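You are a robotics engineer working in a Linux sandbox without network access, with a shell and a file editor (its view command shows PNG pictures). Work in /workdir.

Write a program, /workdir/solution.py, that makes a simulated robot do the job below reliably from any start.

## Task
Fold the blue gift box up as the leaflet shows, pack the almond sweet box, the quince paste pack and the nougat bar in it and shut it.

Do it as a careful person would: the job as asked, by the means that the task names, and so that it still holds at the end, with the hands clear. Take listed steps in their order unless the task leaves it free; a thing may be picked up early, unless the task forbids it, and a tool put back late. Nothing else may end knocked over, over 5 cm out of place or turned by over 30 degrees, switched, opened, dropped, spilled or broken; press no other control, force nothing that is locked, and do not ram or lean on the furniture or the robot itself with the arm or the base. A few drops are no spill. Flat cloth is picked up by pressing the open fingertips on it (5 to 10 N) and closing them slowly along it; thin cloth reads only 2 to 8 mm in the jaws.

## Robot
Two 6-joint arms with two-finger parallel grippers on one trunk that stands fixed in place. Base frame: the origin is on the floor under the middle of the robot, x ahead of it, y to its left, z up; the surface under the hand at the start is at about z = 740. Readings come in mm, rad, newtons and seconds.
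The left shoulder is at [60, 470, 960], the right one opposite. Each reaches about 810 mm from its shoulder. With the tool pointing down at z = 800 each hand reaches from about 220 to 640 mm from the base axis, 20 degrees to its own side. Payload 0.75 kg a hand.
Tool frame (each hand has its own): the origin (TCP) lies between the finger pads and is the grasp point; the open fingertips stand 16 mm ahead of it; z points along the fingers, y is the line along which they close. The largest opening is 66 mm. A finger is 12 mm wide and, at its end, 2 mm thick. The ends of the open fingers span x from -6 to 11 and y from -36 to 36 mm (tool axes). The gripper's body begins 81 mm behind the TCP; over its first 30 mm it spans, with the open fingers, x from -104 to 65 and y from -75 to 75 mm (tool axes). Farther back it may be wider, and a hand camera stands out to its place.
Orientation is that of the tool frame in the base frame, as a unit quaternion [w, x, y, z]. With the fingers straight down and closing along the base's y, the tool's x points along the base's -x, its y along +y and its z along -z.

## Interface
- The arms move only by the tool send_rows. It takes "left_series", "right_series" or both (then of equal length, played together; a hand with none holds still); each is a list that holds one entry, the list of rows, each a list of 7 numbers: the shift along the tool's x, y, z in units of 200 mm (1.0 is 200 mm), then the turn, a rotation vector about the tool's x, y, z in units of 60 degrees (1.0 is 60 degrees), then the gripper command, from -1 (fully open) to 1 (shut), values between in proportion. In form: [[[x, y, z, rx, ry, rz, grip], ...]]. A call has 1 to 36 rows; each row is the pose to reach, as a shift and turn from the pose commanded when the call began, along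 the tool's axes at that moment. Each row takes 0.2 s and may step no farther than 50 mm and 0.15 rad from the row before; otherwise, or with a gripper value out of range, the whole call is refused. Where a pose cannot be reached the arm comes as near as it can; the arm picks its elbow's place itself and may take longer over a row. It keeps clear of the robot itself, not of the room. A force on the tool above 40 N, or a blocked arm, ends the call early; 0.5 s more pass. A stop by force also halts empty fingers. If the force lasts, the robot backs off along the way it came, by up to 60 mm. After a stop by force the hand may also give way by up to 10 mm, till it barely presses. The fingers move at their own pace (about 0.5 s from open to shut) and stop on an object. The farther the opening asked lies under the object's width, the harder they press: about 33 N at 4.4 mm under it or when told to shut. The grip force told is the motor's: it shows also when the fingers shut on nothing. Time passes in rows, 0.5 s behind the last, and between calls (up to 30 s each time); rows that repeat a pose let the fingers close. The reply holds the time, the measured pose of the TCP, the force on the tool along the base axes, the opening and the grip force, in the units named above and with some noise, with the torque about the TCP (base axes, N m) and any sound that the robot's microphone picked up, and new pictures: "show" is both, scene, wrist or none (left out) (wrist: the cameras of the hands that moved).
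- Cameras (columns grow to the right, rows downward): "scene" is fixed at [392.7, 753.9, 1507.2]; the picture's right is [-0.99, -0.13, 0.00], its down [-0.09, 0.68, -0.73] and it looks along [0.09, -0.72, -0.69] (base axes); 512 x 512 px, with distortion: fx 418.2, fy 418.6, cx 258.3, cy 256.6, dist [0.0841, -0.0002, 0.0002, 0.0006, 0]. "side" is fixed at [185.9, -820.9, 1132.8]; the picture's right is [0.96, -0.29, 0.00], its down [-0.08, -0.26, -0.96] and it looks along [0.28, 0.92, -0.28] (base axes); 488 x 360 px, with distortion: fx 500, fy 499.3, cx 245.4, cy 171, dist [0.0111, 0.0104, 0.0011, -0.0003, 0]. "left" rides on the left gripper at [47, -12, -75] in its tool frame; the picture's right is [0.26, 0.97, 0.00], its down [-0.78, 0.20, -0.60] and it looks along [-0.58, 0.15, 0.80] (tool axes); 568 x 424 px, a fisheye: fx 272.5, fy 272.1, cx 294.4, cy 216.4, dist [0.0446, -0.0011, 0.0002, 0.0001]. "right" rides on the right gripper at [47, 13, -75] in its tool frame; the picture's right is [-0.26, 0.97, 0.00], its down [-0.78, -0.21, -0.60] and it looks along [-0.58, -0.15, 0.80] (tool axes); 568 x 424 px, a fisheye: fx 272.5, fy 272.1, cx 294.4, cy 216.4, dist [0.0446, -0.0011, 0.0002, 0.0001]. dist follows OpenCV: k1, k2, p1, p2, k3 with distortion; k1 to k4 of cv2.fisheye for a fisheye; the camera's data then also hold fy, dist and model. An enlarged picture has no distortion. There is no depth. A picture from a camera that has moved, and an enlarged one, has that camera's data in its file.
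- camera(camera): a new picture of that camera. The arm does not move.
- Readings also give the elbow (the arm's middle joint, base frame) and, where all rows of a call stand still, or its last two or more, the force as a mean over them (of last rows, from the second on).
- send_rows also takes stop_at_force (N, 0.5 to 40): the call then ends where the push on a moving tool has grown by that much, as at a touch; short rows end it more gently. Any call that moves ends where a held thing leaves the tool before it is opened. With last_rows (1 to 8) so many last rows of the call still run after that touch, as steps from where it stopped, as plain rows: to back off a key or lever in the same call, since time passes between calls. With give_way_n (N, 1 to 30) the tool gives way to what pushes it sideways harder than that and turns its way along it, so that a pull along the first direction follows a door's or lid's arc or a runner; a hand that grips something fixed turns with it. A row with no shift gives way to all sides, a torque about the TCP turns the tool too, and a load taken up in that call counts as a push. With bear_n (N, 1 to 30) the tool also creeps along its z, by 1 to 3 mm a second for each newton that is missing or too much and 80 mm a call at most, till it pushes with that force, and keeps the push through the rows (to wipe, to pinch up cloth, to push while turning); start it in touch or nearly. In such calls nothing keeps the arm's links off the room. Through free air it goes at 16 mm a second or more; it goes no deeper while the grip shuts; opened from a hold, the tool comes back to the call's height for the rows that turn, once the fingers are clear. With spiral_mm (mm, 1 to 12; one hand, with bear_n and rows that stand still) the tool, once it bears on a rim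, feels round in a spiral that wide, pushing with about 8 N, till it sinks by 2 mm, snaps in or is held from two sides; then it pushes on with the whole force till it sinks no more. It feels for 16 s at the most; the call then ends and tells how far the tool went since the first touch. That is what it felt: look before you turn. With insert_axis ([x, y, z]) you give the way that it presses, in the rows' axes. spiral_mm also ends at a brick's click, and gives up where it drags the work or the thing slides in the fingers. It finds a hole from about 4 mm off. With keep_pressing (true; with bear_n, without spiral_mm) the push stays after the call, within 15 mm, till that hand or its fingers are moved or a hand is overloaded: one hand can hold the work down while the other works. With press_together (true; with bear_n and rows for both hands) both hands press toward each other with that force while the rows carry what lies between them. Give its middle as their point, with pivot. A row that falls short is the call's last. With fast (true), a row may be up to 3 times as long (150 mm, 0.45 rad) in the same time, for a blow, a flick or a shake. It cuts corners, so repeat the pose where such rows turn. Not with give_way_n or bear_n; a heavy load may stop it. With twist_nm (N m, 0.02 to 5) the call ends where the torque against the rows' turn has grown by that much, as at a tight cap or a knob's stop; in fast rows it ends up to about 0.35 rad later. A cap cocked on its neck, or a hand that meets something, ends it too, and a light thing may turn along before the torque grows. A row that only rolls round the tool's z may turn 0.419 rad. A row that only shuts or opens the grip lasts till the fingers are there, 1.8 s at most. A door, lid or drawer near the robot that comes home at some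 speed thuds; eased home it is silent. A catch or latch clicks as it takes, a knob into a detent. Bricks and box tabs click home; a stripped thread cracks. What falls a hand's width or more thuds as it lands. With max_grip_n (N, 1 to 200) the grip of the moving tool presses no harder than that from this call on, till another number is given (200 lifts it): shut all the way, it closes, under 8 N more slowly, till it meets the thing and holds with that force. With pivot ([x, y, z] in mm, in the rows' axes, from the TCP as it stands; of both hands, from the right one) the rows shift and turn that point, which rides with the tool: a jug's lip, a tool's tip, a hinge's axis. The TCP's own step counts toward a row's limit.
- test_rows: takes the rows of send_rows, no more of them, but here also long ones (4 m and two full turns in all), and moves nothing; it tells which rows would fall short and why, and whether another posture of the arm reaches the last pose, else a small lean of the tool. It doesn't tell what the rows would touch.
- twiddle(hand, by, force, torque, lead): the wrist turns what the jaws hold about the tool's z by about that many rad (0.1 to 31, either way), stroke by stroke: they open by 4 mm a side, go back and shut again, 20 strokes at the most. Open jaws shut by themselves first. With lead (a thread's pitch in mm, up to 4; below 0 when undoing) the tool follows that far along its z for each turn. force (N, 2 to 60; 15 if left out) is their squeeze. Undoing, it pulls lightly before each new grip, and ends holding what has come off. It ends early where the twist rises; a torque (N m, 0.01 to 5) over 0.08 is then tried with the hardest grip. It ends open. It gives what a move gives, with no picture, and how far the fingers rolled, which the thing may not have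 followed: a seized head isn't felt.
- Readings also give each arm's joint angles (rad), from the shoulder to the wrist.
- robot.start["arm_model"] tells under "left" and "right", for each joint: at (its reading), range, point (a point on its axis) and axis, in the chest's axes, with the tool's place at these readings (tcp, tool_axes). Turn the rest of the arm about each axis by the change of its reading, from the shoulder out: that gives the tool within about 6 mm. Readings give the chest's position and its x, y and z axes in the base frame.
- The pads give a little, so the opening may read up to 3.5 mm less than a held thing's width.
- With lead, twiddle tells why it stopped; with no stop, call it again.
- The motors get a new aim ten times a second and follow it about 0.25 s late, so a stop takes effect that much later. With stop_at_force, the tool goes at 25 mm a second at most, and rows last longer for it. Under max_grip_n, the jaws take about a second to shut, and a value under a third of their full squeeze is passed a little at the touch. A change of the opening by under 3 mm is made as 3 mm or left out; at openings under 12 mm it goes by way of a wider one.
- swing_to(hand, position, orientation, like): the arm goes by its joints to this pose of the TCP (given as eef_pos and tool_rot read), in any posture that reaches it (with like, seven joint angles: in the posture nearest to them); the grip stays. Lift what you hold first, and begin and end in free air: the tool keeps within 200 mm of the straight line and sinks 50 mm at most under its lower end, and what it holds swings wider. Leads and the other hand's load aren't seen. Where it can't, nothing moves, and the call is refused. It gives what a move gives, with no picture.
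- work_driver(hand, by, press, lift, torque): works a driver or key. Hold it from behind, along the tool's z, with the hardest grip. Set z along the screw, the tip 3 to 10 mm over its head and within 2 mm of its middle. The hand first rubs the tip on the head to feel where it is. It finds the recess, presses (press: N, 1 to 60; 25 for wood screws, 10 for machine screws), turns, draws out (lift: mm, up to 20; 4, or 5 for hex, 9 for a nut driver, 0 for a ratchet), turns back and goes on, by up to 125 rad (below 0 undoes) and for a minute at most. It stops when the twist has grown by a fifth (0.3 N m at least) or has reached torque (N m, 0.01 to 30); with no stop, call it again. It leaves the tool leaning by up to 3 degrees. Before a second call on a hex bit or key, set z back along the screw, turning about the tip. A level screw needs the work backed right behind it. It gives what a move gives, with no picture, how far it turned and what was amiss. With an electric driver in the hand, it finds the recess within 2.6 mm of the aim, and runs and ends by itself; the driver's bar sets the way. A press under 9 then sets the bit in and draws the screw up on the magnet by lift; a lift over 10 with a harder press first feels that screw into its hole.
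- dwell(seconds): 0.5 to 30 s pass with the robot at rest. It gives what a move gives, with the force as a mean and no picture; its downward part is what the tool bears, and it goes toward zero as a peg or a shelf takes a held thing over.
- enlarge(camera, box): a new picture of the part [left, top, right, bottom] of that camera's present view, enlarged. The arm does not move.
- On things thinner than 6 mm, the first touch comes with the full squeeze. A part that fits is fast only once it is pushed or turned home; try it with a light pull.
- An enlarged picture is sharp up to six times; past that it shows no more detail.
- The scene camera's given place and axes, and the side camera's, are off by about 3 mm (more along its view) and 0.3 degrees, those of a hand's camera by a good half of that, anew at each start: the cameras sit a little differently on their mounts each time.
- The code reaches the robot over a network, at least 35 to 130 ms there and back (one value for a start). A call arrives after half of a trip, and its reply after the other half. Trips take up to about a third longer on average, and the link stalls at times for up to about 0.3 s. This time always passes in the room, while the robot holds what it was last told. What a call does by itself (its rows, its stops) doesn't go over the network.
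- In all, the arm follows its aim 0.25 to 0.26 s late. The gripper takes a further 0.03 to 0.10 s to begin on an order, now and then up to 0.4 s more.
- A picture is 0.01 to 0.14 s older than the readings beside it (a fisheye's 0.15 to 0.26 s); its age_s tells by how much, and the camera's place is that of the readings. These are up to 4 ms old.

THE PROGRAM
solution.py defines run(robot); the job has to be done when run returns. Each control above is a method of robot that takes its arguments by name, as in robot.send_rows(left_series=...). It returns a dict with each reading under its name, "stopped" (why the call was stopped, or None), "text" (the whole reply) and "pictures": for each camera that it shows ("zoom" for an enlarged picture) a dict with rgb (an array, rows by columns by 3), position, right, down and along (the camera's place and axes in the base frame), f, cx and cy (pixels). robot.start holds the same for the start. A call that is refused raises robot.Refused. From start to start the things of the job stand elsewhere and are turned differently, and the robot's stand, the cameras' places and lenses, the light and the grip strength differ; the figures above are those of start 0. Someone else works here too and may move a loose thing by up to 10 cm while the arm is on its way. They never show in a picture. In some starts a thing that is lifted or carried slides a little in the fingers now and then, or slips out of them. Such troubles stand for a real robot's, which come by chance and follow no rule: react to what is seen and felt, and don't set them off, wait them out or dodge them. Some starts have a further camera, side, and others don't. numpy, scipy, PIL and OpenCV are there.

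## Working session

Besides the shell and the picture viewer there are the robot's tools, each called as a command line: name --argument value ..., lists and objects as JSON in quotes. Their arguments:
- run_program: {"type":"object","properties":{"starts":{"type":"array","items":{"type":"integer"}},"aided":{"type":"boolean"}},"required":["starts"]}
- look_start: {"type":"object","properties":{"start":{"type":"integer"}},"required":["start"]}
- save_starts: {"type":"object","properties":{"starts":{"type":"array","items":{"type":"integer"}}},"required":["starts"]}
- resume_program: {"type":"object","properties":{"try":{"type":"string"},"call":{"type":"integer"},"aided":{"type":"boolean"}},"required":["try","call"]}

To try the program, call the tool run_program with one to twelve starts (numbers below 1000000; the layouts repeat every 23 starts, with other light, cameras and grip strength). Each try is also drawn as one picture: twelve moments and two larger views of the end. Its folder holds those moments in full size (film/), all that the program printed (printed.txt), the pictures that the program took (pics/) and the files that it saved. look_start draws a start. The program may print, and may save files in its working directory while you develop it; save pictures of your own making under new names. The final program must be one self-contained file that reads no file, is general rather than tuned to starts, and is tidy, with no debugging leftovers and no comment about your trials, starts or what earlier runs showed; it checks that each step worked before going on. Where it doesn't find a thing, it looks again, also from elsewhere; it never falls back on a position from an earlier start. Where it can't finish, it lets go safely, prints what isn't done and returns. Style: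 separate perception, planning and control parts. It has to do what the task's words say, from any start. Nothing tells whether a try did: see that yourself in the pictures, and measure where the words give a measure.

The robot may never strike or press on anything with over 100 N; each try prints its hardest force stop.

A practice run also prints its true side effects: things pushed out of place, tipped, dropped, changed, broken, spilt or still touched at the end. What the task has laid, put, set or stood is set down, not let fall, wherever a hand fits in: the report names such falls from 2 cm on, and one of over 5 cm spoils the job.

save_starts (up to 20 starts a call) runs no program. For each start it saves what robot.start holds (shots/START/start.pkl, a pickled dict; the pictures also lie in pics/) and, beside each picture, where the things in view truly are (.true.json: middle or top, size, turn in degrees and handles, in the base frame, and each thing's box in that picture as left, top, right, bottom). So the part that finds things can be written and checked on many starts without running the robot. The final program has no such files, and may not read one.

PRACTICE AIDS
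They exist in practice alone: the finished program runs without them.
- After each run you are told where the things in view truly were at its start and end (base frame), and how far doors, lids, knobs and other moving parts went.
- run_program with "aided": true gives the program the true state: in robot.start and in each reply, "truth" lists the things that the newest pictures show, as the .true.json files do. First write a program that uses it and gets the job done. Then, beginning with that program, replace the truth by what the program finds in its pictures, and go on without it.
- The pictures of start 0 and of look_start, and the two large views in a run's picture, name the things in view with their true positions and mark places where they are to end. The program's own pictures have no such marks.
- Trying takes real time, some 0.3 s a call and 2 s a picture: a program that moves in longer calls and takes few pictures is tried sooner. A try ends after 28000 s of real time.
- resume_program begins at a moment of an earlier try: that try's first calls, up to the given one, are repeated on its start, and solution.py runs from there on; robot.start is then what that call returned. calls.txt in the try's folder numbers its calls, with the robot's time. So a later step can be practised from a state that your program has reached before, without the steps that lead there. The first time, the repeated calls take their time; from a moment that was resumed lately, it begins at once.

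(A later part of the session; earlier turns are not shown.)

run_program --starts '[3,4,5,6,11,13,14,15,16,17,20,22]' --aided true

```text
start 3: the program ran to its end; ended at 1733 s after 816 calls; force stops 0; side effects: none; picture: runs/074_start3/film.png
truly, at the start (base frame, mm): blue gift box middle [328.0, 274.0, 741.0], turned -70.0 degrees; almond sweet box middle [386.0, -71.0, 761.0], turned -18.0 degrees; blue gift box inside top [332.0, 275.0, 743.0], turned -70.0 degrees; quince paste pack middle [354.0, -152.0, 761.0], turned -27.0 degrees; nougat bar middle [325.0, -226.0, 762.0], turned -17.0 degrees; blue gift box right outer wall middle [370.0, 161.0, 741.0], turned to -0.0 degrees (shut 90.0, open 0.0); blue gift box front wall middle [246.0, 243.0, 741.0], turned to 0.0 degrees (shut 90.0, open 0.0); blue gift box back wall middle [411.0, 304.0, 741.0], turned to -0.0 degrees (shut 90.0, open 0.0); blue gift box right wall top middle [382.0, 129.0, 741.0], turned to 0.0 degrees (shut 90.0, open 0.0); blue gift box right front ear middle [286.0, 141.0, 741.0], turned to -0.0 degrees (shut 90.0, open 0.0); blue gift box right back ear middle [448.0, 201.0, 741.0], turned to 0.0 degrees (shut 90.0, open 0.0); blue gift box right inner wall middle [394.0, 96.0, 741.0], turned to 0.0 degrees (shut 90.0, open 0.0); sweets board middle [356.0, -147.0, 746.0], turned -21.0 degrees; blue gift box left outer wall middle [287.0, 386.0, 741.0], turned to -0.0 degrees (shut 90.0, open 0.0); blue gift box right lid wing middle [527.0, 241.0, 741.0], turned to 0.0 degrees (shut 90.0, open 0.0); blue gift box lid middle [492.0, 335.0, 741.0], turned to -0.0 degrees (shut 90.0, open 0.0)
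truly, at the end (base frame, mm): blue gift box middle [334.0, 105.0, 741.0], turned -102.0 degrees; almond sweet box middle [327.0, 67.0, 752.0], turned -13.0 degrees; blue gift box inside top [338.0, 105.0, 743.0], turned -102.0 degrees; quince paste pack middle [344.0, 146.0, 752.0], turned -12.0 degrees; nougat bar middle [339.0, 109.0, 753.0], turned -12.0 degrees; blue gift box left wall top middle [352.0, 189.0, 804.0], turned to 92.8 degrees (shut 90.0, open 0.0); blue gift box left front ear middle [320.0, 195.0, 772.0], turned to 89.5 degrees (shut 90.0, open 0.0); blue gift box left outer wall middle [352.0, 192.0, 773.0], turned to 89.6 degrees (shut 90.0, open 0.0); blue gift box left lid wing middle [350.0, 179.0, 779.0], turned to 92.7 degrees (shut 90.0, open 0.0); blue gift box left inner wall middle [351.0, 185.0, 773.0], turned to 86.5 degrees (shut 90.0, open 0.0); blue gift box left back ear middle [382.0, 182.0, 771.0], turned to 89.5 degrees (shut 90.0, open 0.0); blue gift box lid middle [334.0, 105.0, 802.0], turned to 91.2 degrees (shut 90.0, open 0.0); blue gift box front wall middle [278.0, 117.0, 773.0], turned to 89.2 degrees (shut 90.0, open 0.0); blue gift box tuck flap middle [281.0, 117.0, 772.0], turned to 88.4 degrees (shut 90.0, open 0.0); sweets board middle [356.0, -147.0, 746.0], turned -21.0 degrees; blue gift box back wall middle [388.0, 94.0, 773.0], turned to 91.2 degrees (shut 90.0, open 0.0)
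truly, parts that move: blue gift box right outer wall turns from 90 (shut) to 0 (open) degrees: -0 at the start, -0.2 to 90.4 on the way, 89.6 at the end; blue gift box front wall turns from 90 (shut) to 0 (open) degrees: 0 at the start, 0 to 157.2 on the way, 89.2 at the end; blue gift box back wall turns from 90 (shut) to 0 (open) degrees: -0 at the start, -0.1 to 161.4 on the way, 91.2 at the end; blue gift box right wall top turns from 90 (shut) to 0 (open) degrees: 0 at the start, -1.9 to 94.5 on the way, 91.2 at the end; blue gift box right front ear turns from 90 (shut) to 0 (open) degrees: -0 at the start, -65.9 to 145.9 on the way, 89.5 at the end; blue gift box right back ear turns from 90 (shut) to 0 (open) degrees: 0 at the start, -74.9 to 150.4 on the way, 89.5 at the end; blue gift box right inner wall turns from 90 (shut) to 0 (open) degrees: 0 at the start, 0 to 111.5 on the way, 88.2 at the end; blue gift box left outer wall turns from 90 (shut) to 0 (open) degrees: -0 at the start, -0.1 to 90.3 on the way, 89.6 at the end
stage 8 ['Trying to pack the almond sweet box: the almond sweet box has been moved']

start 4: the program ran to its end; ended at 1616 s after 751 calls; force stops 0; side effects: none; picture: runs/074_start4/film.png
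truly, at the start (base frame, mm): blue gift box middle [343.0, 133.0, 741.0], turned -127.0 degrees; almond sweet box middle [461.0, -297.0, 761.0], turned 102.0 degrees; blue gift box inside top [346.0, 131.0, 743.0], turned -127.0 degrees; quince paste pack middle [547.0, -283.0, 761.0], turned 93.0 degrees; nougat bar middle [626.0, -270.0, 762.0], turned 103.0 degrees; blue gift box right outer wall middle [271.0, 37.0, 741.0], turned to -0.0 degrees (shut 90.0, open 0.0); blue gift box right lid wing middle [422.0, -53.0, 741.0], turned to 0.0 degrees (shut 90.0, open 0.0); blue gift box right front ear middle [208.0, 98.0, 741.0], turned to -0.0 degrees (shut 90.0, open 0.0); blue gift box right wall top middle [250.0, 10.0, 741.0], turned to 0.0 degrees (shut 90.0, open 0.0); blue gift box front wall middle [273.0, 186.0, 741.0], turned to 0.0 degrees (shut 90.0, open 0.0); blue gift box right inner wall middle [229.0, -18.0, 741.0], turned to 0.0 degrees (shut 90.0, open 0.0); sweets board middle [542.0, -284.0, 746.0], turned 99.0 degrees; blue gift box right back ear middle [346.0, -7.0, 741.0], turned to 0.0 degrees (shut 90.0, open 0.0); blue gift box back wall middle [414.0, 80.0, 741.0], turned to -0.0 degrees (shut 90.0, open 0.0); blue gift box left front ear middle [341.0, 273.0, 741.0], turned to -0.0 degrees (shut 90.0, open 0.0); blue gift box left outer wall middle [416.0, 229.0, 741.0], turned to -0.0 degrees (shut 90.0, open 0.0)
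truly, at the end (base frame, mm): blue gift box middle [346.0, 105.0, 741.0], turned -100.0 degrees; almond sweet box middle [342.0, 64.0, 752.0], turned -10.0 degrees; blue gift box inside top [350.0, 104.0, 743.0], turned -100.0 degrees; quince paste pack middle [356.0, 149.0, 752.0], turned -10.0 degrees; nougat bar middle [350.0, 108.0, 753.0], turned -10.0 degrees; blue gift box left wall top middle [361.0, 189.0, 804.0], turned to 93.3 degrees (shut 90.0, open 0.0); blue gift box left front ear middle [329.0, 194.0, 772.0], turned to 89.5 degrees (shut 90.0, open 0.0); blue gift box left outer wall middle [361.0, 192.0, 773.0], turned to 89.6 degrees (shut 90.0, open 0.0); blue gift box left lid wing middle [360.0, 179.0, 779.0], turned to 93.1 degrees (shut 90.0, open 0.0); blue gift box left inner wall middle [360.0, 185.0, 773.0], turned to 86.1 degrees (shut 90.0, open 0.0); blue gift box left back ear middle [391.0, 184.0, 771.0], turned to 89.5 degrees (shut 90.0, open 0.0); blue gift box lid middle [346.0, 105.0, 802.0], turned to 91.2 degrees (shut 90.0, open 0.0); blue gift box front wall middle [290.0, 115.0, 773.0], turned to 89.2 degrees (shut 90.0, open 0.0); blue gift box tuck flap middle [293.0, 114.0, 772.0], turned to 88.4 degrees (shut 90.0, open 0.0); sweets board middle [542.0, -284.0, 746.0], turned 99.0 degrees; blue gift box back wall middle [401.0, 95.0, 773.0], turned to 91.2 degrees (shut 90.0, open 0.0)
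truly, parts that move: blue gift box right outer wall turns from 90 (shut) to 0 (open) degrees: -0 at the start, -0.1 to 91.5 on the way, 89.6 at the end; blue gift box right lid wing turns from 90 (shut) to 0 (open) degrees: 0 at the start, -0.8 to 158.7 on the way, 94.5 at the end; blue gift box right front ear turns from 90 (shut) to 0 (open) degrees: -0 at the start, -64.9 to 141.5 on the way, 89.5 at the end; blue gift box right wall top turns from 90 (shut) to 0 (open) degrees: 0 at the start, -1.5 to 94 on the way, 90.5 at the end; blue gift box front wall turns from 90 (shut) to 0 (open) degrees: 0 at the start, 0 to 156.9 on the way, 89.2 at the end; blue gift box right inner wall turns from 90 (shut) to 0 (open) degrees: 0 at the start, 0 to 109.9 on the way, 88.8 at the end; blue gift box right back ear turns from 90 (shut) to 0 (open) degrees: 0 at the start, -75.3 to 147.3 on the way, 89.5 at the end; blue gift box back wall turns from 90 (shut) to 0 (open) degrees: -0 at the start, -0.5 to 161.5 on the way, 91.2 at the end
stage 8 ['Trying to pack the quince paste pack: stopped in row 2 (right hand): the held th']

start 5: the program ran to its end; ended at 1699 s after 763 calls; force stops 0; side effects: none; picture: runs/074_start5/film.png
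truly, at the start (base frame, mm): blue gift box middle [415.0, 146.0, 741.0], turned -77.0 degrees; almond sweet box middle [433.0, -162.0, 761.0], turned -2.0 degrees; blue gift box inside top [419.0, 147.0, 743.0], turned -77.0 degrees; quince paste pack middle [425.0, -249.0, 761.0], turned -11.0 degrees; nougat bar middle [418.0, -328.0, 762.0], turned -1.0 degrees; blue gift box front wall middle [330.0, 127.0, 741.0], turned to 0.0 degrees (shut 90.0, open 0.0); sweets board middle [426.0, -244.0, 746.0], turned -5.0 degrees; blue gift box left front ear middle [307.0, 235.0, 741.0], turned to -0.0 degrees (shut 90.0, open 0.0); blue gift box right front ear middle [355.0, 20.0, 741.0], turned to -0.0 degrees (shut 90.0, open 0.0); blue gift box right inner wall middle [456.0, -38.0, 741.0], turned to 0.0 degrees (shut 90.0, open 0.0); blue gift box right wall top middle [449.0, -5.0, 741.0], turned to 0.0 degrees (shut 90.0, open 0.0); blue gift box left outer wall middle [389.0, 263.0, 741.0], turned to -0.0 degrees (shut 90.0, open 0.0); blue gift box right outer wall middle [441.0, 29.0, 741.0], turned to -0.0 degrees (shut 90.0, open 0.0); blue gift box left wall top middle [381.0, 297.0, 741.0], turned to 0.0 degrees (shut 90.0, open 0.0); blue gift box back wall middle [501.0, 165.0, 741.0], turned to -0.0 degrees (shut 90.0, open 0.0); blue gift box left back ear middle [476.0, 272.0, 741.0], turned to 0.0 degrees (shut 90.0, open 0.0)
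truly, at the end (base frame, mm): blue gift box middle [324.0, 52.0, 741.0], turned 48.0 degrees; almond sweet box middle [337.0, 64.0, 752.0], turned 136.0 degrees; blue gift box inside top [321.0, 54.0, 743.0], turned 48.0 degrees; quince paste pack middle [278.0, 16.0, 752.0], turned 137.0 degrees; nougat bar middle [310.0, 35.0, 753.0], turned -43.0 degrees; blue gift box right lid wing middle [350.0, 140.0, 862.0], turned to 74.8 degrees (shut 90.0, open 0.0); blue gift box tuck flap middle [292.0, 80.0, 929.0], turned to 62.1 degrees (shut 90.0, open 0.0); sweets board middle [426.0, -244.0, 746.0], turned -5.0 degrees; blue gift box lid middle [278.0, 93.0, 859.0], turned to -4.8 degrees (shut 90.0, open 0.0); blue gift box right wall top middle [381.0, 115.0, 805.0], turned to 90.1 degrees (shut 90.0, open 0.0); blue gift box right back ear middle [357.0, 136.0, 772.0], turned to 89.5 degrees (shut 90.0, open 0.0); blue gift box right outer wall middle [383.0, 117.0, 773.0], turned to 89.6 degrees (shut 90.0, open 0.0); blue gift box right inner wall middle [378.0, 112.0, 774.0], turned to 89.2 degrees (shut 90.0, open 0.0); blue gift box back wall middle [282.0, 89.0, 773.0], turned to 89.8 degrees (shut 90.0, open 0.0); blue gift box right front ear middle [404.0, 94.0, 772.0], turned to 89.5 degrees (shut 90.0, open 0.0); blue gift box left lid wing middle [244.0, 21.0, 862.0], turned to 92.3 degrees (shut 90.0, open 0.0)
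truly, parts that move: blue gift box front wall turns from 90 (shut) to 0 (open) degrees: 0 at the start, 0 to 155.7 on the way, 90.3 at the end; blue gift box left front ear turns from 90 (shut) to 0 (open) degrees: -0 at the start, -61 to 152.4 on the way, 89.5 at the end; blue gift box right front ear turns from 90 (shut) to 0 (open) degrees: -0 at the start, -61 to 145.7 on the way, 89.5 at the end; blue gift box right inner wall turns from 90 (shut) to 0 (open) degrees: 0 at the start, 0 to 110.7 on the way, 89.2 at the end; blue gift box right wall top turns from 90 (shut) to 0 (open) degrees: 0 at the start, -1.9 to 94.9 on the way, 90.1 at the end; blue gift box left outer wall turns from 90 (shut) to 0 (open) degrees: -0 at the start, -0.1 to 90.4 on the way, 89.6 at the end; blue gift box right outer wall turns from 90 (shut) to 0 (open) degrees: -0 at the start, -0.2 to 90.9 on the way, 89.6 at the end; blue gift box left wall top turns from 90 (shut) to 0 (open) degrees: 0 at the start, -1.2 to 98.1 on the way, 91 at the end
stage 7 ["Trying to fold the panel 'lid': the box seems to have been moved", 'TROUBLE the box cannot be made out']

start 6: the program ran to its end; ended at 1593 s after 747 calls; force stops 0; side effects: none; picture: runs/074_start6/film.png
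truly, at the start (base frame, mm): blue gift box middle [430.0, 238.0, 741.0], turned -77.0 degrees; almond sweet box middle [361.0, -80.0, 761.0], turned 78.0 degrees; blue gift box inside top [434.0, 239.0, 743.0], turned -77.0 degrees; quince paste pack middle [445.0, -103.0, 761.0], turned 69.0 degrees; nougat bar middle [523.0, -123.0, 762.0], turned 79.0 degrees; sweets board middle [441.0, -101.0, 746.0], turned 75.0 degrees; blue gift box front wall middle [345.0, 218.0, 741.0], turned to 0.0 degrees (shut 90.0, open 0.0); blue gift box right front ear middle [370.0, 111.0, 741.0], turned to -0.0 degrees (shut 90.0, open 0.0); blue gift box right outer wall middle [457.0, 121.0, 741.0], turned to -0.0 degrees (shut 90.0, open 0.0); blue gift box right wall top middle [464.0, 87.0, 741.0], turned to 0.0 degrees (shut 90.0, open 0.0); blue gift box left front ear middle [321.0, 326.0, 741.0], turned to -0.0 degrees (shut 90.0, open 0.0); blue gift box back wall middle [516.0, 257.0, 741.0], turned to -0.0 degrees (shut 90.0, open 0.0); blue gift box left outer wall middle [403.0, 355.0, 741.0], turned to -0.0 degrees (shut 90.0, open 0.0); blue gift box right inner wall middle [472.0, 53.0, 741.0], turned to 0.0 degrees (shut 90.0, open 0.0); blue gift box right back ear middle [539.0, 150.0, 741.0], turned to 0.0 degrees (shut 90.0, open 0.0); blue gift box left wall top middle [396.0, 389.0, 741.0], turned to 0.0 degrees (shut 90.0, open 0.0)
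truly, at the end (base frame, mm): blue gift box middle [338.0, 108.0, 741.0], turned -100.0 degrees; almond sweet box middle [336.0, 67.0, 752.0], turned -10.0 degrees; blue gift box inside top [342.0, 107.0, 743.0], turned -100.0 degrees; quince paste pack middle [348.0, 149.0, 752.0], turned -9.0 degrees; nougat bar middle [344.0, 110.0, 753.0], turned -10.0 degrees; blue gift box left wall top middle [353.0, 192.0, 804.0], turned to 93.1 degrees (shut 90.0, open 0.0); blue gift box left front ear middle [321.0, 197.0, 772.0], turned to 89.5 degrees (shut 90.0, open 0.0); blue gift box left outer wall middle [353.0, 195.0, 773.0], turned to 89.6 degrees (shut 90.0, open 0.0); blue gift box left lid wing middle [352.0, 183.0, 779.0], turned to 91.7 degrees (shut 90.0, open 0.0); blue gift box left inner wall middle [352.0, 188.0, 773.0], turned to 86.2 degrees (shut 90.0, open 0.0); blue gift box left back ear middle [383.0, 186.0, 771.0], turned to 89.5 degrees (shut 90.0, open 0.0); blue gift box lid middle [338.0, 108.0, 802.0], turned to 91.1 degrees (shut 90.0, open 0.0); blue gift box front wall middle [282.0, 117.0, 773.0], turned to 89.2 degrees (shut 90.0, open 0.0); blue gift box tuck flap middle [285.0, 117.0, 772.0], turned to 88.5 degrees (shut 90.0, open 0.0); blue gift box back wall middle [393.0, 98.0, 773.0], turned to 91.2 degrees (shut 90.0, open 0.0); sweets board middle [441.0, -101.0, 746.0], turned 75.0 degrees
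truly, parts that move: blue gift box front wall turns from 90 (shut) to 0 (open) degrees: 0 at the start, 0 to 156.2 on the way, 89.2 at the end; blue gift box right front ear turns from 90 (shut) to 0 (open) degrees: -0 at the start, -62.7 to 143.8 on the way, 89.5 at the end; blue gift box right outer wall turns from 90 (shut) to 0 (open) degrees: -0 at the start, -0.2 to 90.7 on the way, 89.6 at the end; blue gift box right wall top turns from 90 (shut) to 0 (open) degrees: 0 at the start, -1.9 to 94.9 on the way, 91.3 at the end; blue gift box left front ear turns from 90 (shut) to 0 (open) degrees: -0 at the start, -62.7 to 152.3 on the way, 89.5 at the end; blue gift box back wall turns from 90 (shut) to 0 (open) degrees: -0 at the start, -0.8 to 161.6 on the way, 91.2 at the end; blue gift box left outer wall turns from 90 (shut) to 0 (open) degrees: -0 at the start, -0.1 to 90.4 on the way, 89.6 at the end; blue gift box right inner wall turns from 90 (shut) to 0 (open) degrees: 0 at the start, 0 to 110.4 on the way, 88.1 at the end
stage 8 []

start 11: the program ran to its end; ended at 1098 s after 525 calls; force stops 0; side effects: none; picture: runs/074_start11/film.png
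truly, at the start (base frame, mm): blue gift box middle [317.0, 205.0, 741.0], turned -105.0 degrees; almond sweet box middle [373.0, -206.0, 761.0], turned 111.0 degrees; blue gift box inside top [321.0, 204.0, 743.0], turned -105.0 degrees; quince paste pack middle [456.0, -180.0, 761.0], turned 102.0 degrees; nougat bar middle [532.0, -155.0, 762.0], turned 112.0 degrees; blue gift box back wall middle [402.0, 182.0, 741.0], turned to -0.0 degrees (shut 90.0, open 0.0); sweets board middle [451.0, -181.0, 746.0], turned 108.0 degrees; blue gift box left back ear middle [430.0, 288.0, 741.0], turned to 0.0 degrees (shut 90.0, open 0.0); blue gift box left outer wall middle [349.0, 321.0, 741.0], turned to -0.0 degrees (shut 90.0, open 0.0); blue gift box lid middle [485.0, 159.0, 741.0], turned to -0.0 degrees (shut 90.0, open 0.0); blue gift box front wall middle [232.0, 228.0, 741.0], turned to -0.0 degrees (shut 90.0, open 0.0); blue gift box right back ear middle [371.0, 76.0, 741.0], turned to 0.0 degrees (shut 90.0, open 0.0); blue gift box right outer wall middle [285.0, 89.0, 741.0], turned to -0.0 degrees (shut 90.0, open 0.0); blue gift box left wall top middle [358.0, 354.0, 741.0], turned to 0.0 degrees (shut 90.0, open 0.0); blue gift box left lid wing middle [512.0, 255.0, 741.0], turned to 0.0 degrees (shut 90.0, open 0.0); blue gift box left front ear middle [262.0, 334.0, 741.0], turned to -0.0 degrees (shut 90.0, open 0.0)
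truly, at the end (base frame, mm): blue gift box middle [395.0, 133.0, 741.0], turned -103.0 degrees; almond sweet box middle [373.0, -206.0, 761.0], turned 111.0 degrees; blue gift box inside top [398.0, 133.0, 743.0], turned -103.0 degrees; quince paste pack middle [456.0, -180.0, 761.0], turned 102.0 degrees; nougat bar middle [532.0, -155.0, 762.0], turned 112.0 degrees; blue gift box left inner wall middle [437.0, 311.0, 768.0], turned to 29.8 degrees (shut 90.0, open 0.0); blue gift box left front ear middle [384.0, 225.0, 772.0], turned to 86.8 degrees (shut 90.0, open 0.0); blue gift box left lid wing middle [502.0, 211.0, 852.0], turned to 0.1 degrees (shut 90.0, open 0.0); blue gift box left wall top middle [430.0, 284.0, 749.0], turned to -1.2 degrees (shut 90.0, open 0.0); blue gift box left outer wall middle [422.0, 250.0, 745.0], turned to 6.7 degrees (shut 90.0, open 0.0); blue gift box left back ear middle [448.0, 214.0, 772.0], turned to 77.5 degrees (shut 90.0, open 0.0); blue gift box front wall middle [340.0, 147.0, 773.0], turned to 90.3 degrees (shut 90.0, open 0.0); blue gift box tuck flap middle [516.0, 105.0, 925.0], turned to 8.5 degrees (shut 90.0, open 0.0); blue gift box lid middle [479.0, 113.0, 852.0], turned to -28.5 degrees (shut 90.0, open 0.0); sweets board middle [451.0, -181.0, 746.0], turned 108.0 degrees; blue gift box back wall middle [451.0, 120.0, 773.0], turned to 88.1 degrees (shut 90.0, open 0.0)
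truly, parts that move: blue gift box back wall turns from 90 (shut) to 0 (open) degrees: -0 at the start, -0.1 to 160.9 on the way, 88.1 at the end; blue gift box left back ear turns from 90 (shut) to 0 (open) degrees: 0 at the start, -73.4 to 142.5 on the way, 77.5 at the end; blue gift box left outer wall turns from 90 (shut) to 0 (open) degrees: -0 at the start, -0.2 to 21.5 on the way, 6.7 at the end; blue gift box lid turns from 90 (shut) to 0 (open) degrees: -0 at the start, -56.8 to 9.8 on the way, -28.5 at the end; blue gift box front wall turns from 90 (shut) to 0 (open) degrees: -0 at the start, -0 to 158.7 on the way, 90.3 at the end; blue gift box right back ear turns from 90 (shut) to 0 (open) degrees: 0 at the start, -73.4 to 149.2 on the way, 89.5 at the end; blue gift box right outer wall turns from 90 (shut) to 0 (open) degrees: -0 at the start, -0.2 to 90.7 on the way, 89.6 at the end; blue gift box left wall top turns from 90 (shut) to 0 (open) degrees: 0 at the start, -1.6 to 10.9 on the way, -1.2 at the end
stage 4 ["TROUBLE could not fold the panel 'left outer'"]

start 13: the program ran to its end; ended at 1135 s after 522 calls; force stops 0; side effects: none; picture: runs/074_start13/film.png
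truly, at the start (base frame, mm): blue gift box middle [296.0, 82.0, 741.0], turned -105.0 degrees; almond sweet box middle [484.0, -257.0, 761.0], turned -54.0 degrees; blue gift box inside top [300.0, 81.0, 743.0], turned -105.0 degrees; quince paste pack middle [411.0, -304.0, 761.0], turned -63.0 degrees; nougat bar middle [344.0, -348.0, 762.0], turned -53.0 degrees; blue gift box back wall middle [382.0, 59.0, 741.0], turned to -0.0 degrees (shut 90.0, open 0.0); blue gift box right back ear middle [351.0, -47.0, 741.0], turned to 0.0 degrees (shut 90.0, open 0.0); blue gift box lid middle [465.0, 36.0, 741.0], turned to -0.0 degrees (shut 90.0, open 0.0); blue gift box left back ear middle [409.0, 165.0, 741.0], turned to 0.0 degrees (shut 90.0, open 0.0); blue gift box right outer wall middle [265.0, -33.0, 741.0], turned to -0.0 degrees (shut 90.0, open 0.0); blue gift box left outer wall middle [328.0, 198.0, 741.0], turned to -0.0 degrees (shut 90.0, open 0.0); blue gift box front wall middle [212.0, 105.0, 741.0], turned to 0.0 degrees (shut 90.0, open 0.0); blue gift box right lid wing middle [439.0, -61.0, 741.0], turned to 0.0 degrees (shut 90.0, open 0.0); blue gift box left lid wing middle [492.0, 133.0, 741.0], turned to 0.0 degrees (shut 90.0, open 0.0); blue gift box right wall top middle [256.0, -67.0, 741.0], turned to 0.0 degrees (shut 90.0, open 0.0); sweets board middle [415.0, -302.0, 746.0], turned -57.0 degrees
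truly, at the end (base frame, mm): blue gift box middle [400.0, 134.0, 741.0], turned -102.0 degrees; almond sweet box middle [484.0, -257.0, 761.0], turned -54.0 degrees; blue gift box inside top [404.0, 133.0, 743.0], turned -102.0 degrees; quince paste pack middle [411.0, -304.0, 761.0], turned -63.0 degrees; nougat bar middle [344.0, -348.0, 762.0], turned -53.0 degrees; blue gift box left inner wall middle [439.0, 314.0, 766.0], turned to 27.9 degrees (shut 90.0, open 0.0); sweets board middle [415.0, -302.0, 746.0], turned -57.0 degrees; blue gift box left front ear middle [388.0, 225.0, 772.0], turned to 86.9 degrees (shut 90.0, open 0.0); blue gift box left lid wing middle [508.0, 213.0, 851.0], turned to 0.1 degrees (shut 90.0, open 0.0); blue gift box left wall top middle [433.0, 285.0, 749.0], turned to -1.4 degrees (shut 90.0, open 0.0); blue gift box left outer wall middle [426.0, 251.0, 745.0], turned to 6.1 degrees (shut 90.0, open 0.0); blue gift box left back ear middle [452.0, 216.0, 772.0], turned to 76.1 degrees (shut 90.0, open 0.0); blue gift box front wall middle [345.0, 146.0, 773.0], turned to 90.0 degrees (shut 90.0, open 0.0); blue gift box tuck flap middle [526.0, 107.0, 923.0], turned to 8.3 degrees (shut 90.0, open 0.0); blue gift box lid middle [486.0, 115.0, 851.0], turned to -30.4 degrees (shut 90.0, open 0.0); blue gift box back wall middle [456.0, 122.0, 773.0], turned to 88.1 degrees (shut 90.0, open 0.0)
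truly, parts that move: blue gift box back wall turns from 90 (shut) to 0 (open) degrees: -0 at the start, -0.1 to 161.6 on the way, 88.1 at the end; blue gift box right back ear turns from 90 (shut) to 0 (open) degrees: 0 at the start, -75.7 to 147.7 on the way, 89.5 at the end; blue gift box lid turns from 90 (shut) to 0 (open) degrees: -0 at the start, -57.4 to 9.9 on the way, -30.4 at the end; blue gift box left back ear turns from 90 (shut) to 0 (open) degrees: 0 at the start, -75.7 to 138.2 on the way, 76.1 at the end; blue gift box right outer wall turns from 90 (shut) to 0 (open) degrees: -0 at the start, -0.1 to 90.4 on the way, 89.6 at the end; blue gift box left outer wall turns from 90 (shut) to 0 (open) degrees: -0 at the start, -0.1 to 19.9 on the way, 6.1 at the end; blue gift box front wall turns from 90 (shut) to 0 (open) degrees: 0 at the start, 0 to 156.2 on the way, 90 at the end; blue gift box right lid wing turns from 90 (shut) to 0 (open) degrees: 0 at the start, 0 to 0.2 on the way, 0.1 at the end
stage 4 ["TROUBLE could not fold the panel 'left outer'"]

start 14: the program ran to its end; ended at 1708 s after 784 calls; force stops 1, the hardest at 40 N; side effects: none; picture: runs/074_start14/film.png
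truly, at the start (base frame, mm): blue gift box middle [313.0, 25.0, 741.0], turned -97.0 degrees; almond sweet box middle [564.0, -273.0, 761.0], turned -92.0 degrees; blue gift box inside top [317.0, 25.0, 743.0], turned -97.0 degrees; quince paste pack middle [478.0, -266.0, 761.0], turned -101.0 degrees; nougat bar middle [398.0, -258.0, 762.0], turned -91.0 degrees; blue gift box back wall middle [400.0, 14.0, 741.0], turned to -0.0 degrees (shut 90.0, open 0.0); blue gift box left back ear middle [413.0, 123.0, 741.0], turned to 0.0 degrees (shut 90.0, open 0.0); blue gift box right back ear middle [385.0, -95.0, 741.0], turned to 0.0 degrees (shut 90.0, open 0.0); blue gift box left outer wall middle [329.0, 144.0, 741.0], turned to -0.0 degrees (shut 90.0, open 0.0); blue gift box front wall middle [226.0, 37.0, 741.0], turned to 0.0 degrees (shut 90.0, open 0.0); blue gift box right outer wall middle [297.0, -93.0, 741.0], turned to -0.0 degrees (shut 90.0, open 0.0); blue gift box lid middle [486.0, 3.0, 741.0], turned to -0.0 degrees (shut 90.0, open 0.0); blue gift box left wall top middle [333.0, 179.0, 741.0], turned to 0.0 degrees (shut 90.0, open 0.0); blue gift box right wall top middle [293.0, -128.0, 741.0], turned to 0.0 degrees (shut 90.0, open 0.0); blue gift box left front ear middle [241.0, 146.0, 741.0], turned to -0.0 degrees (shut 90.0, open 0.0); blue gift box right front ear middle [213.0, -72.0, 741.0], turned to -0.0 degrees (shut 90.0, open 0.0)
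truly, at the end (base frame, mm): blue gift box middle [340.0, 109.0, 741.0], turned -102.0 degrees; almond sweet box middle [337.0, 72.0, 752.0], turned -12.0 degrees; blue gift box inside top [344.0, 108.0, 743.0], turned -102.0 degrees; quince paste pack middle [353.0, 149.0, 752.0], turned -12.0 degrees; nougat bar middle [343.0, 111.0, 753.0], turned -12.0 degrees; blue gift box left wall top middle [358.0, 193.0, 804.0], turned to 92.8 degrees (shut 90.0, open 0.0); blue gift box left front ear middle [327.0, 199.0, 772.0], turned to 89.5 degrees (shut 90.0, open 0.0); blue gift box left outer wall middle [359.0, 196.0, 773.0], turned to 89.6 degrees (shut 90.0, open 0.0); blue gift box left lid wing middle [357.0, 183.0, 779.0], turned to 93.9 degrees (shut 90.0, open 0.0); blue gift box left inner wall middle [357.0, 189.0, 773.0], turned to 86.5 degrees (shut 90.0, open 0.0); blue gift box left back ear middle [388.0, 186.0, 771.0], turned to 89.5 degrees (shut 90.0, open 0.0); sweets board middle [483.0, -266.0, 746.0], turned -95.0 degrees; blue gift box lid middle [340.0, 109.0, 802.0], turned to 91.2 degrees (shut 90.0, open 0.0); blue gift box front wall middle [285.0, 121.0, 773.0], turned to 89.2 degrees (shut 90.0, open 0.0); blue gift box tuck flap middle [288.0, 121.0, 772.0], turned to 88.4 degrees (shut 90.0, open 0.0); blue gift box back wall middle [395.0, 98.0, 773.0], turned to 91.2 degrees (shut 90.0, open 0.0)
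truly, parts that move: blue gift box back wall turns from 90 (shut) to 0 (open) degrees: -0 at the start, -0.7 to 162 on the way, 91.2 at the end; blue gift box left back ear turns from 90 (shut) to 0 (open) degrees: 0 at the start, -77 to 138.9 on the way, 89.5 at the end; blue gift box right back ear turns from 90 (shut) to 0 (open) degrees: 0 at the start, -77 to 151.3 on the way, 89.5 at the end; blue gift box left outer wall turns from 90 (shut) to 0 (open) degrees: -0 at the start, -0.1 to 90.4 on the way, 89.6 at the end; blue gift box front wall turns from 90 (shut) to 0 (open) degrees: 0 at the start, 0 to 158.5 on the way, 89.2 at the end; blue gift box right outer wall turns from 90 (shut) to 0 (open) degrees: -0 at the start, -0.1 to 90.8 on the way, 89.6 at the end; blue gift box lid turns from 90 (shut) to 0 (open) degrees: -0 at the start, -58.3 to 91.2 on the way, 91.2 at the end; blue gift box left wall top turns from 90 (shut) to 0 (open) degrees: 0 at the start, -1.4 to 98.2 on the way, 92.8 at the end
stage 8 ['Trying to roll the left inner wall in till its tabs click: stopped in row 2 (lef', 'Trying to pack the quince paste pack: stopped in row 1 (right hand): the held th']

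start 15: the program ran to its end; ended at 1853 s after 830 calls; force stops 1, the hardest at 40 N; side effects: none; picture: runs/074_start15/film.png
truly, at the start (base frame, mm): blue gift box middle [306.0, 134.0, 741.0], turned -100.0 degrees; almond sweet box middle [354.0, -319.0, 761.0], turned -175.0 degrees; blue gift box inside top [310.0, 133.0, 743.0], turned -100.0 degrees; quince paste pack middle [351.0, -232.0, 761.0], turned 176.0 degrees; nougat bar middle [349.0, -152.0, 762.0], turned -174.0 degrees; blue gift box right back ear middle [373.0, 11.0, 741.0], turned to 0.0 degrees (shut 90.0, open 0.0); blue gift box back wall middle [393.0, 119.0, 741.0], turned to -0.0 degrees (shut 90.0, open 0.0); blue gift box right outer wall middle [286.0, 16.0, 741.0], turned to -0.0 degrees (shut 90.0, open 0.0); blue gift box right wall top middle [280.0, -19.0, 741.0], turned to 0.0 degrees (shut 90.0, open 0.0); blue gift box right lid wing middle [462.0, 6.0, 741.0], turned to 0.0 degrees (shut 90.0, open 0.0); blue gift box lid middle [478.0, 105.0, 741.0], turned to -0.0 degrees (shut 90.0, open 0.0); blue gift box right inner wall middle [274.0, -52.0, 741.0], turned to 0.0 degrees (shut 90.0, open 0.0); sweets board middle [351.0, -237.0, 746.0], turned -178.0 degrees; blue gift box right front ear middle [202.0, 40.0, 741.0], turned to -0.0 degrees (shut 90.0, open 0.0); blue gift box front wall middle [220.0, 149.0, 741.0], turned to 0.0 degrees (shut 90.0, open 0.0); blue gift box left back ear middle [410.0, 228.0, 741.0], turned to 0.0 degrees (shut 90.0, open 0.0)
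truly, at the end (base frame, mm): blue gift box middle [343.0, 102.0, 741.0], turned -101.0 degrees; almond sweet box middle [342.0, 64.0, 752.0], turned -10.0 degrees; blue gift box inside top [346.0, 101.0, 743.0], turned -101.0 degrees; quince paste pack middle [357.0, 140.0, 752.0], turned -11.0 degrees; nougat bar middle [348.0, 105.0, 753.0], turned -10.0 degrees; blue gift box left wall top middle [359.0, 186.0, 804.0], turned to 93.2 degrees (shut 90.0, open 0.0); blue gift box left front ear middle [328.0, 192.0, 772.0], turned to 89.5 degrees (shut 90.0, open 0.0); sweets board middle [351.0, -237.0, 746.0], turned -178.0 degrees; blue gift box left outer wall middle [360.0, 189.0, 773.0], turned to 89.6 degrees (shut 90.0, open 0.0); blue gift box left lid wing middle [358.0, 177.0, 779.0], turned to 92.0 degrees (shut 90.0, open 0.0); blue gift box left inner wall middle [358.0, 182.0, 773.0], turned to 86.2 degrees (shut 90.0, open 0.0); blue gift box left back ear middle [389.0, 180.0, 771.0], turned to 89.5 degrees (shut 90.0, open 0.0); blue gift box lid middle [343.0, 102.0, 802.0], turned to 91.2 degrees (shut 90.0, open 0.0); blue gift box front wall middle [287.0, 113.0, 773.0], turned to 89.2 degrees (shut 90.0, open 0.0); blue gift box tuck flap middle [290.0, 113.0, 772.0], turned to 88.4 degrees (shut 90.0, open 0.0); blue gift box back wall middle [397.0, 91.0, 773.0], turned to 91.2 degrees (shut 90.0, open 0.0)
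truly, parts that move: blue gift box right back ear turns from 90 (shut) to 0 (open) degrees: 0 at the start, -76.1 to 145.2 on the way, 89.5 at the end; blue gift box back wall turns from 90 (shut) to 0 (open) degrees: -0 at the start, -0.6 to 161.7 on the way, 91.2 at the end; blue gift box right outer wall turns from 90 (shut) to 0 (open) degrees: -0 at the start, -0.1 to 90.2 on the way, 89.6 at the end; blue gift box right wall top turns from 90 (shut) to 0 (open) degrees: 0 at the start, -1.8 to 94.8 on the way, 90.1 at the end; blue gift box right lid wing turns from 90 (shut) to 0 (open) degrees: 0 at the start, -0.9 to 157.9 on the way, 93.1 at the end; blue gift box lid turns from 90 (shut) to 0 (open) degrees: -0 at the start, -55.8 to 91.2 on the way, 91.2 at the end; blue gift box right inner wall turns from 90 (shut) to 0 (open) degrees: 0 at the start, 0 to 110.6 on the way, 89.3 at the end; blue gift box right front ear turns from 90 (shut) to 0 (open) degrees: -0 at the start, -33.9 to 141.4 on the way, 89.5 at the end
stage 8 ["Trying to fold the panel 'lid': the box seems to have been moved"]

start 16: the program ran to its end; ended at 1685 s after 759 calls; force stops 0; side effects: none; picture: runs/074_start16/film.png
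truly, at the start (base frame, mm): blue gift box middle [373.0, 126.0, 741.0], turned -59.0 degrees; almond sweet box middle [386.0, -162.0, 761.0], turned 7.0 degrees; blue gift box inside top [377.0, 128.0, 743.0], turned -59.0 degrees; quince paste pack middle [391.0, -248.0, 761.0], turned -2.0 degrees; nougat bar middle [396.0, -328.0, 762.0], turned 8.0 degrees; sweets board middle [391.0, -243.0, 746.0], turned 4.0 degrees; blue gift box front wall middle [298.0, 80.0, 741.0], turned to 0.0 degrees (shut 90.0, open 0.0); blue gift box right front ear middle [356.0, -13.0, 741.0], turned to -0.0 degrees (shut 90.0, open 0.0); blue gift box right outer wall middle [435.0, 23.0, 741.0], turned to -0.0 degrees (shut 90.0, open 0.0); blue gift box right wall top middle [453.0, -7.0, 741.0], turned to 0.0 degrees (shut 90.0, open 0.0); blue gift box back wall middle [448.0, 172.0, 741.0], turned to -0.0 degrees (shut 90.0, open 0.0); blue gift box left front ear middle [242.0, 175.0, 741.0], turned to -0.0 degrees (shut 90.0, open 0.0); blue gift box right back ear middle [504.0, 77.0, 741.0], turned to 0.0 degrees (shut 90.0, open 0.0); blue gift box right inner wall middle [471.0, -36.0, 741.0], turned to 0.0 degrees (shut 90.0, open 0.0); blue gift box left outer wall middle [311.0, 229.0, 741.0], turned to -0.0 degrees (shut 90.0, open 0.0); blue gift box left wall top middle [293.0, 258.0, 741.0], turned to 0.0 degrees (shut 90.0, open 0.0)
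truly, at the end (base frame, mm): blue gift box middle [354.0, 94.0, 741.0], turned -103.0 degrees; almond sweet box middle [347.0, 51.0, 752.0], turned -12.0 degrees; blue gift box inside top [358.0, 93.0, 743.0], turned -103.0 degrees; quince paste pack middle [370.0, 137.0, 752.0], turned -14.0 degrees; nougat bar middle [359.0, 95.0, 753.0], turned 166.0 degrees; blue gift box left wall top middle [374.0, 177.0, 804.0], turned to 92.9 degrees (shut 90.0, open 0.0); blue gift box left front ear middle [343.0, 184.0, 772.0], turned to 89.5 degrees (shut 90.0, open 0.0); sweets board middle [391.0, -243.0, 746.0], turned 4.0 degrees; blue gift box left outer wall middle [374.0, 180.0, 773.0], turned to 89.6 degrees (shut 90.0, open 0.0); blue gift box left lid wing middle [372.0, 168.0, 779.0], turned to 92.6 degrees (shut 90.0, open 0.0); blue gift box left inner wall middle [373.0, 173.0, 773.0], turned to 86.5 degrees (shut 90.0, open 0.0); blue gift box left back ear middle [404.0, 170.0, 771.0], turned to 89.5 degrees (shut 90.0, open 0.0); blue gift box lid middle [354.0, 94.0, 802.0], turned to 91.0 degrees (shut 90.0, open 0.0); blue gift box front wall middle [299.0, 107.0, 773.0], turned to 89.2 degrees (shut 90.0, open 0.0); blue gift box tuck flap middle [302.0, 106.0, 772.0], turned to 88.7 degrees (shut 90.0, open 0.0); blue gift box back wall middle [409.0, 81.0, 773.0], turned to 91.2 degrees (shut 90.0, open 0.0)
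truly, parts that move: blue gift box front wall turns from 90 (shut) to 0 (open) degrees: 0 at the start, 0 to 155.7 on the way, 89.2 at the end; blue gift box right front ear turns from 90 (shut) to 0 (open) degrees: -0 at the start, -61.2 to 145.6 on the way, 89.5 at the end; blue gift box right outer wall turns from 90 (shut) to 0 (open) degrees: -0 at the start, -0.1 to 91 on the way, 89.6 at the end; blue gift box right wall top turns from 90 (shut) to 0 (open) degrees: 0 at the start, -1.8 to 94.9 on the way, 91.3 at the end; blue gift box back wall turns from 90 (shut) to 0 (open) degrees: -0 at the start, -0.1 to 161.4 on the way, 91.2 at the end; blue gift box left front ear turns from 90 (shut) to 0 (open) degrees: -0 at the start, -61.2 to 151.4 on the way, 89.5 at the end; blue gift box right back ear turns from 90 (shut) to 0 (open) degrees: 0 at the start, -75.2 to 153 on the way, 89.5 at the end; blue gift box right inner wall turns from 90 (shut) to 0 (open) degrees: 0 at the start, 0 to 109.7 on the way, 88 at the end
stage 8 []

start 17: the program ran to its end; ended at 1656 s after 751 calls; force stops 0; side effects: none; picture: runs/074_start17/film.png
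truly, at the start (base frame, mm): blue gift box middle [379.0, 237.0, 741.0], turned -80.0 degrees; almond sweet box middle [492.0, -142.0, 761.0], turned -53.0 degrees; blue gift box inside top [383.0, 238.0, 743.0], turned -80.0 degrees; quince paste pack middle [420.0, -190.0, 761.0], turned -62.0 degrees; nougat bar middle [353.0, -235.0, 762.0], turned -52.0 degrees; sweets board middle [424.0, -187.0, 746.0], turned -56.0 degrees; blue gift box right inner wall middle [410.0, 51.0, 741.0], turned to 0.0 degrees (shut 90.0, open 0.0); blue gift box front wall middle [292.0, 223.0, 741.0], turned to 0.0 degrees (shut 90.0, open 0.0); blue gift box right outer wall middle [399.0, 119.0, 741.0], turned to -0.0 degrees (shut 90.0, open 0.0); blue gift box right front ear middle [312.0, 114.0, 741.0], turned to -0.0 degrees (shut 90.0, open 0.0); blue gift box right wall top middle [405.0, 84.0, 741.0], turned to 0.0 degrees (shut 90.0, open 0.0); blue gift box back wall middle [466.0, 252.0, 741.0], turned to -0.0 degrees (shut 90.0, open 0.0); blue gift box left outer wall middle [359.0, 355.0, 741.0], turned to -0.0 degrees (shut 90.0, open 0.0); blue gift box right back ear middle [483.0, 143.0, 741.0], turned to 0.0 degrees (shut 90.0, open 0.0); blue gift box left front ear middle [275.0, 331.0, 741.0], turned to -0.0 degrees (shut 90.0, open 0.0); blue gift box left back ear middle [446.0, 360.0, 741.0], turned to 0.0 degrees (shut 90.0, open 0.0)
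truly, at the end (base frame, mm): blue gift box middle [341.0, 113.0, 741.0], turned -100.0 degrees; almond sweet box middle [334.0, 73.0, 752.0], turned -11.0 degrees; blue gift box inside top [345.0, 112.0, 743.0], turned -100.0 degrees; quince paste pack middle [353.0, 157.0, 752.0], turned -11.0 degrees; nougat bar middle [343.0, 116.0, 753.0], turned -11.0 degrees; blue gift box left wall top middle [356.0, 197.0, 804.0], turned to 92.8 degrees (shut 90.0, open 0.0); blue gift box left front ear middle [325.0, 202.0, 772.0], turned to 89.5 degrees (shut 90.0, open 0.0); blue gift box left outer wall middle [357.0, 200.0, 773.0], turned to 89.6 degrees (shut 90.0, open 0.0); blue gift box left lid wing middle [355.0, 187.0, 779.0], turned to 93.6 degrees (shut 90.0, open 0.0); blue gift box left inner wall middle [356.0, 193.0, 773.0], turned to 86.5 degrees (shut 90.0, open 0.0); blue gift box left back ear middle [387.0, 191.0, 771.0], turned to 89.5 degrees (shut 90.0, open 0.0); blue gift box lid middle [341.0, 113.0, 802.0], turned to 91.2 degrees (shut 90.0, open 0.0); sweets board middle [424.0, -188.0, 746.0], turned -56.0 degrees; blue gift box front wall middle [285.0, 123.0, 773.0], turned to 89.2 degrees (shut 90.0, open 0.0); blue gift box tuck flap middle [288.0, 123.0, 772.0], turned to 88.4 degrees (shut 90.0, open 0.0); blue gift box back wall middle [396.0, 103.0, 773.0], turned to 91.2 degrees (shut 90.0, open 0.0)
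truly, parts that move: blue gift box right inner wall turns from 90 (shut) to 0 (open) degrees: 0 at the start, 0 to 109.7 on the way, 87.9 at the end; blue gift box front wall turns from 90 (shut) to 0 (open) degrees: 0 at the start, 0 to 155.8 on the way, 89.2 at the end; blue gift box right outer wall turns from 90 (shut) to 0 (open) degrees: -0 at the start, -0.1 to 90.9 on the way, 89.6 at the end; blue gift box right front ear turns from 90 (shut) to 0 (open) degrees: -0 at the start, -61.4 to 144.2 on the way, 89.5 at the end; blue gift box right wall top turns from 90 (shut) to 0 (open) degrees: 0 at the start, -1.7 to 94.9 on the way, 91.5 at the end; blue gift box back wall turns from 90 (shut) to 0 (open) degrees: -0 at the start, -0.9 to 161.6 on the way, 91.2 at the end; blue gift box left outer wall turns from 90 (shut) to 0 (open) degrees: -0 at the start, -0.1 to 90.4 on the way, 89.6 at the end; blue gift box right back ear turns from 90 (shut) to 0 (open) degrees: 0 at the start, -75.8 to 151.4 on the way, 89.5 at the end
stage 8 ['Trying to pack the almond sweet box: the almond sweet box has been moved']

start 20: the program ran to its end; ended at 864 s after 411 calls; force stops 0; side effects: none; picture: runs/074_start20/film.png
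truly, at the start (base frame, mm): blue gift box middle [385.0, 37.0, 741.0], turned -26.0 degrees; almond sweet box middle [477.0, -306.0, 761.0], turned -105.0 degrees; blue gift box inside top [387.0, 41.0, 743.0], turned -26.0 degrees; quince paste pack middle [394.0, -280.0, 761.0], turned -114.0 degrees; nougat bar middle [318.0, -255.0, 762.0], turned -104.0 degrees; blue gift box left outer wall middle [278.0, 90.0, 741.0], turned to -0.0 degrees (shut 90.0, open 0.0); sweets board middle [399.0, -281.0, 746.0], turned -108.0 degrees; blue gift box back wall middle [424.0, 117.0, 741.0], turned to -0.0 degrees (shut 90.0, open 0.0); blue gift box left back ear middle [325.0, 164.0, 741.0], turned to 0.0 degrees (shut 90.0, open 0.0); blue gift box left wall top middle [246.0, 106.0, 741.0], turned to -0.0 degrees (shut 90.0, open 0.0); blue gift box front wall middle [347.0, -41.0, 741.0], turned to 0.0 degrees (shut 90.0, open 0.0); blue gift box left front ear middle [248.0, 8.0, 741.0], turned to -0.0 degrees (shut 90.0, open 0.0); blue gift box left inner wall middle [216.0, 121.0, 741.0], turned to -0.0 degrees (shut 90.0, open 0.0); blue gift box right outer wall middle [493.0, -16.0, 741.0], turned to -0.0 degrees (shut 90.0, open 0.0); blue gift box left lid wing middle [373.0, 238.0, 741.0], turned to 0.0 degrees (shut 90.0, open 0.0); blue gift box lid middle [462.0, 194.0, 741.0], turned to -0.0 degrees (shut 90.0, open 0.0)
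truly, at the end (base frame, mm): blue gift box middle [250.0, 53.0, 742.0], turned -88.0 degrees; almond sweet box middle [477.0, -306.0, 761.0], turned -105.0 degrees; blue gift box inside top [254.0, 53.0, 743.0], turned -88.0 degrees; quince paste pack middle [394.0, -280.0, 761.0], turned -114.0 degrees; nougat bar middle [318.0, -255.0, 762.0], turned -104.0 degrees; sweets board middle [399.0, -281.0, 746.0], turned -108.0 degrees; blue gift box left inner wall middle [243.0, 240.0, 754.0], turned to 23.9 degrees (shut 90.0, open 0.0); blue gift box left wall top middle [244.0, 208.0, 742.0], turned to -0.6 degrees (shut 90.0, open 0.0); blue gift box left outer wall middle [245.0, 173.0, 742.0], turned to 0.1 degrees (shut 90.0, open 0.0); blue gift box left back ear middle [332.0, 166.0, 742.0], turned to 0.4 degrees (shut 90.0, open 0.0); blue gift box right inner wall middle [257.0, -134.0, 752.0], turned to 20.6 degrees (shut 90.0, open 0.0); blue gift box left lid wing middle [421.0, 160.0, 742.0], turned to 0.4 degrees (shut 90.0, open 0.0); blue gift box left front ear middle [159.0, 160.0, 742.0], turned to 0.2 degrees (shut 90.0, open 0.0); blue gift box right wall top middle [255.0, -101.0, 742.0], turned to -0.6 degrees (shut 90.0, open 0.0); blue gift box right outer wall middle [254.0, -67.0, 742.0], turned to 0.1 degrees (shut 90.0, open 0.0)
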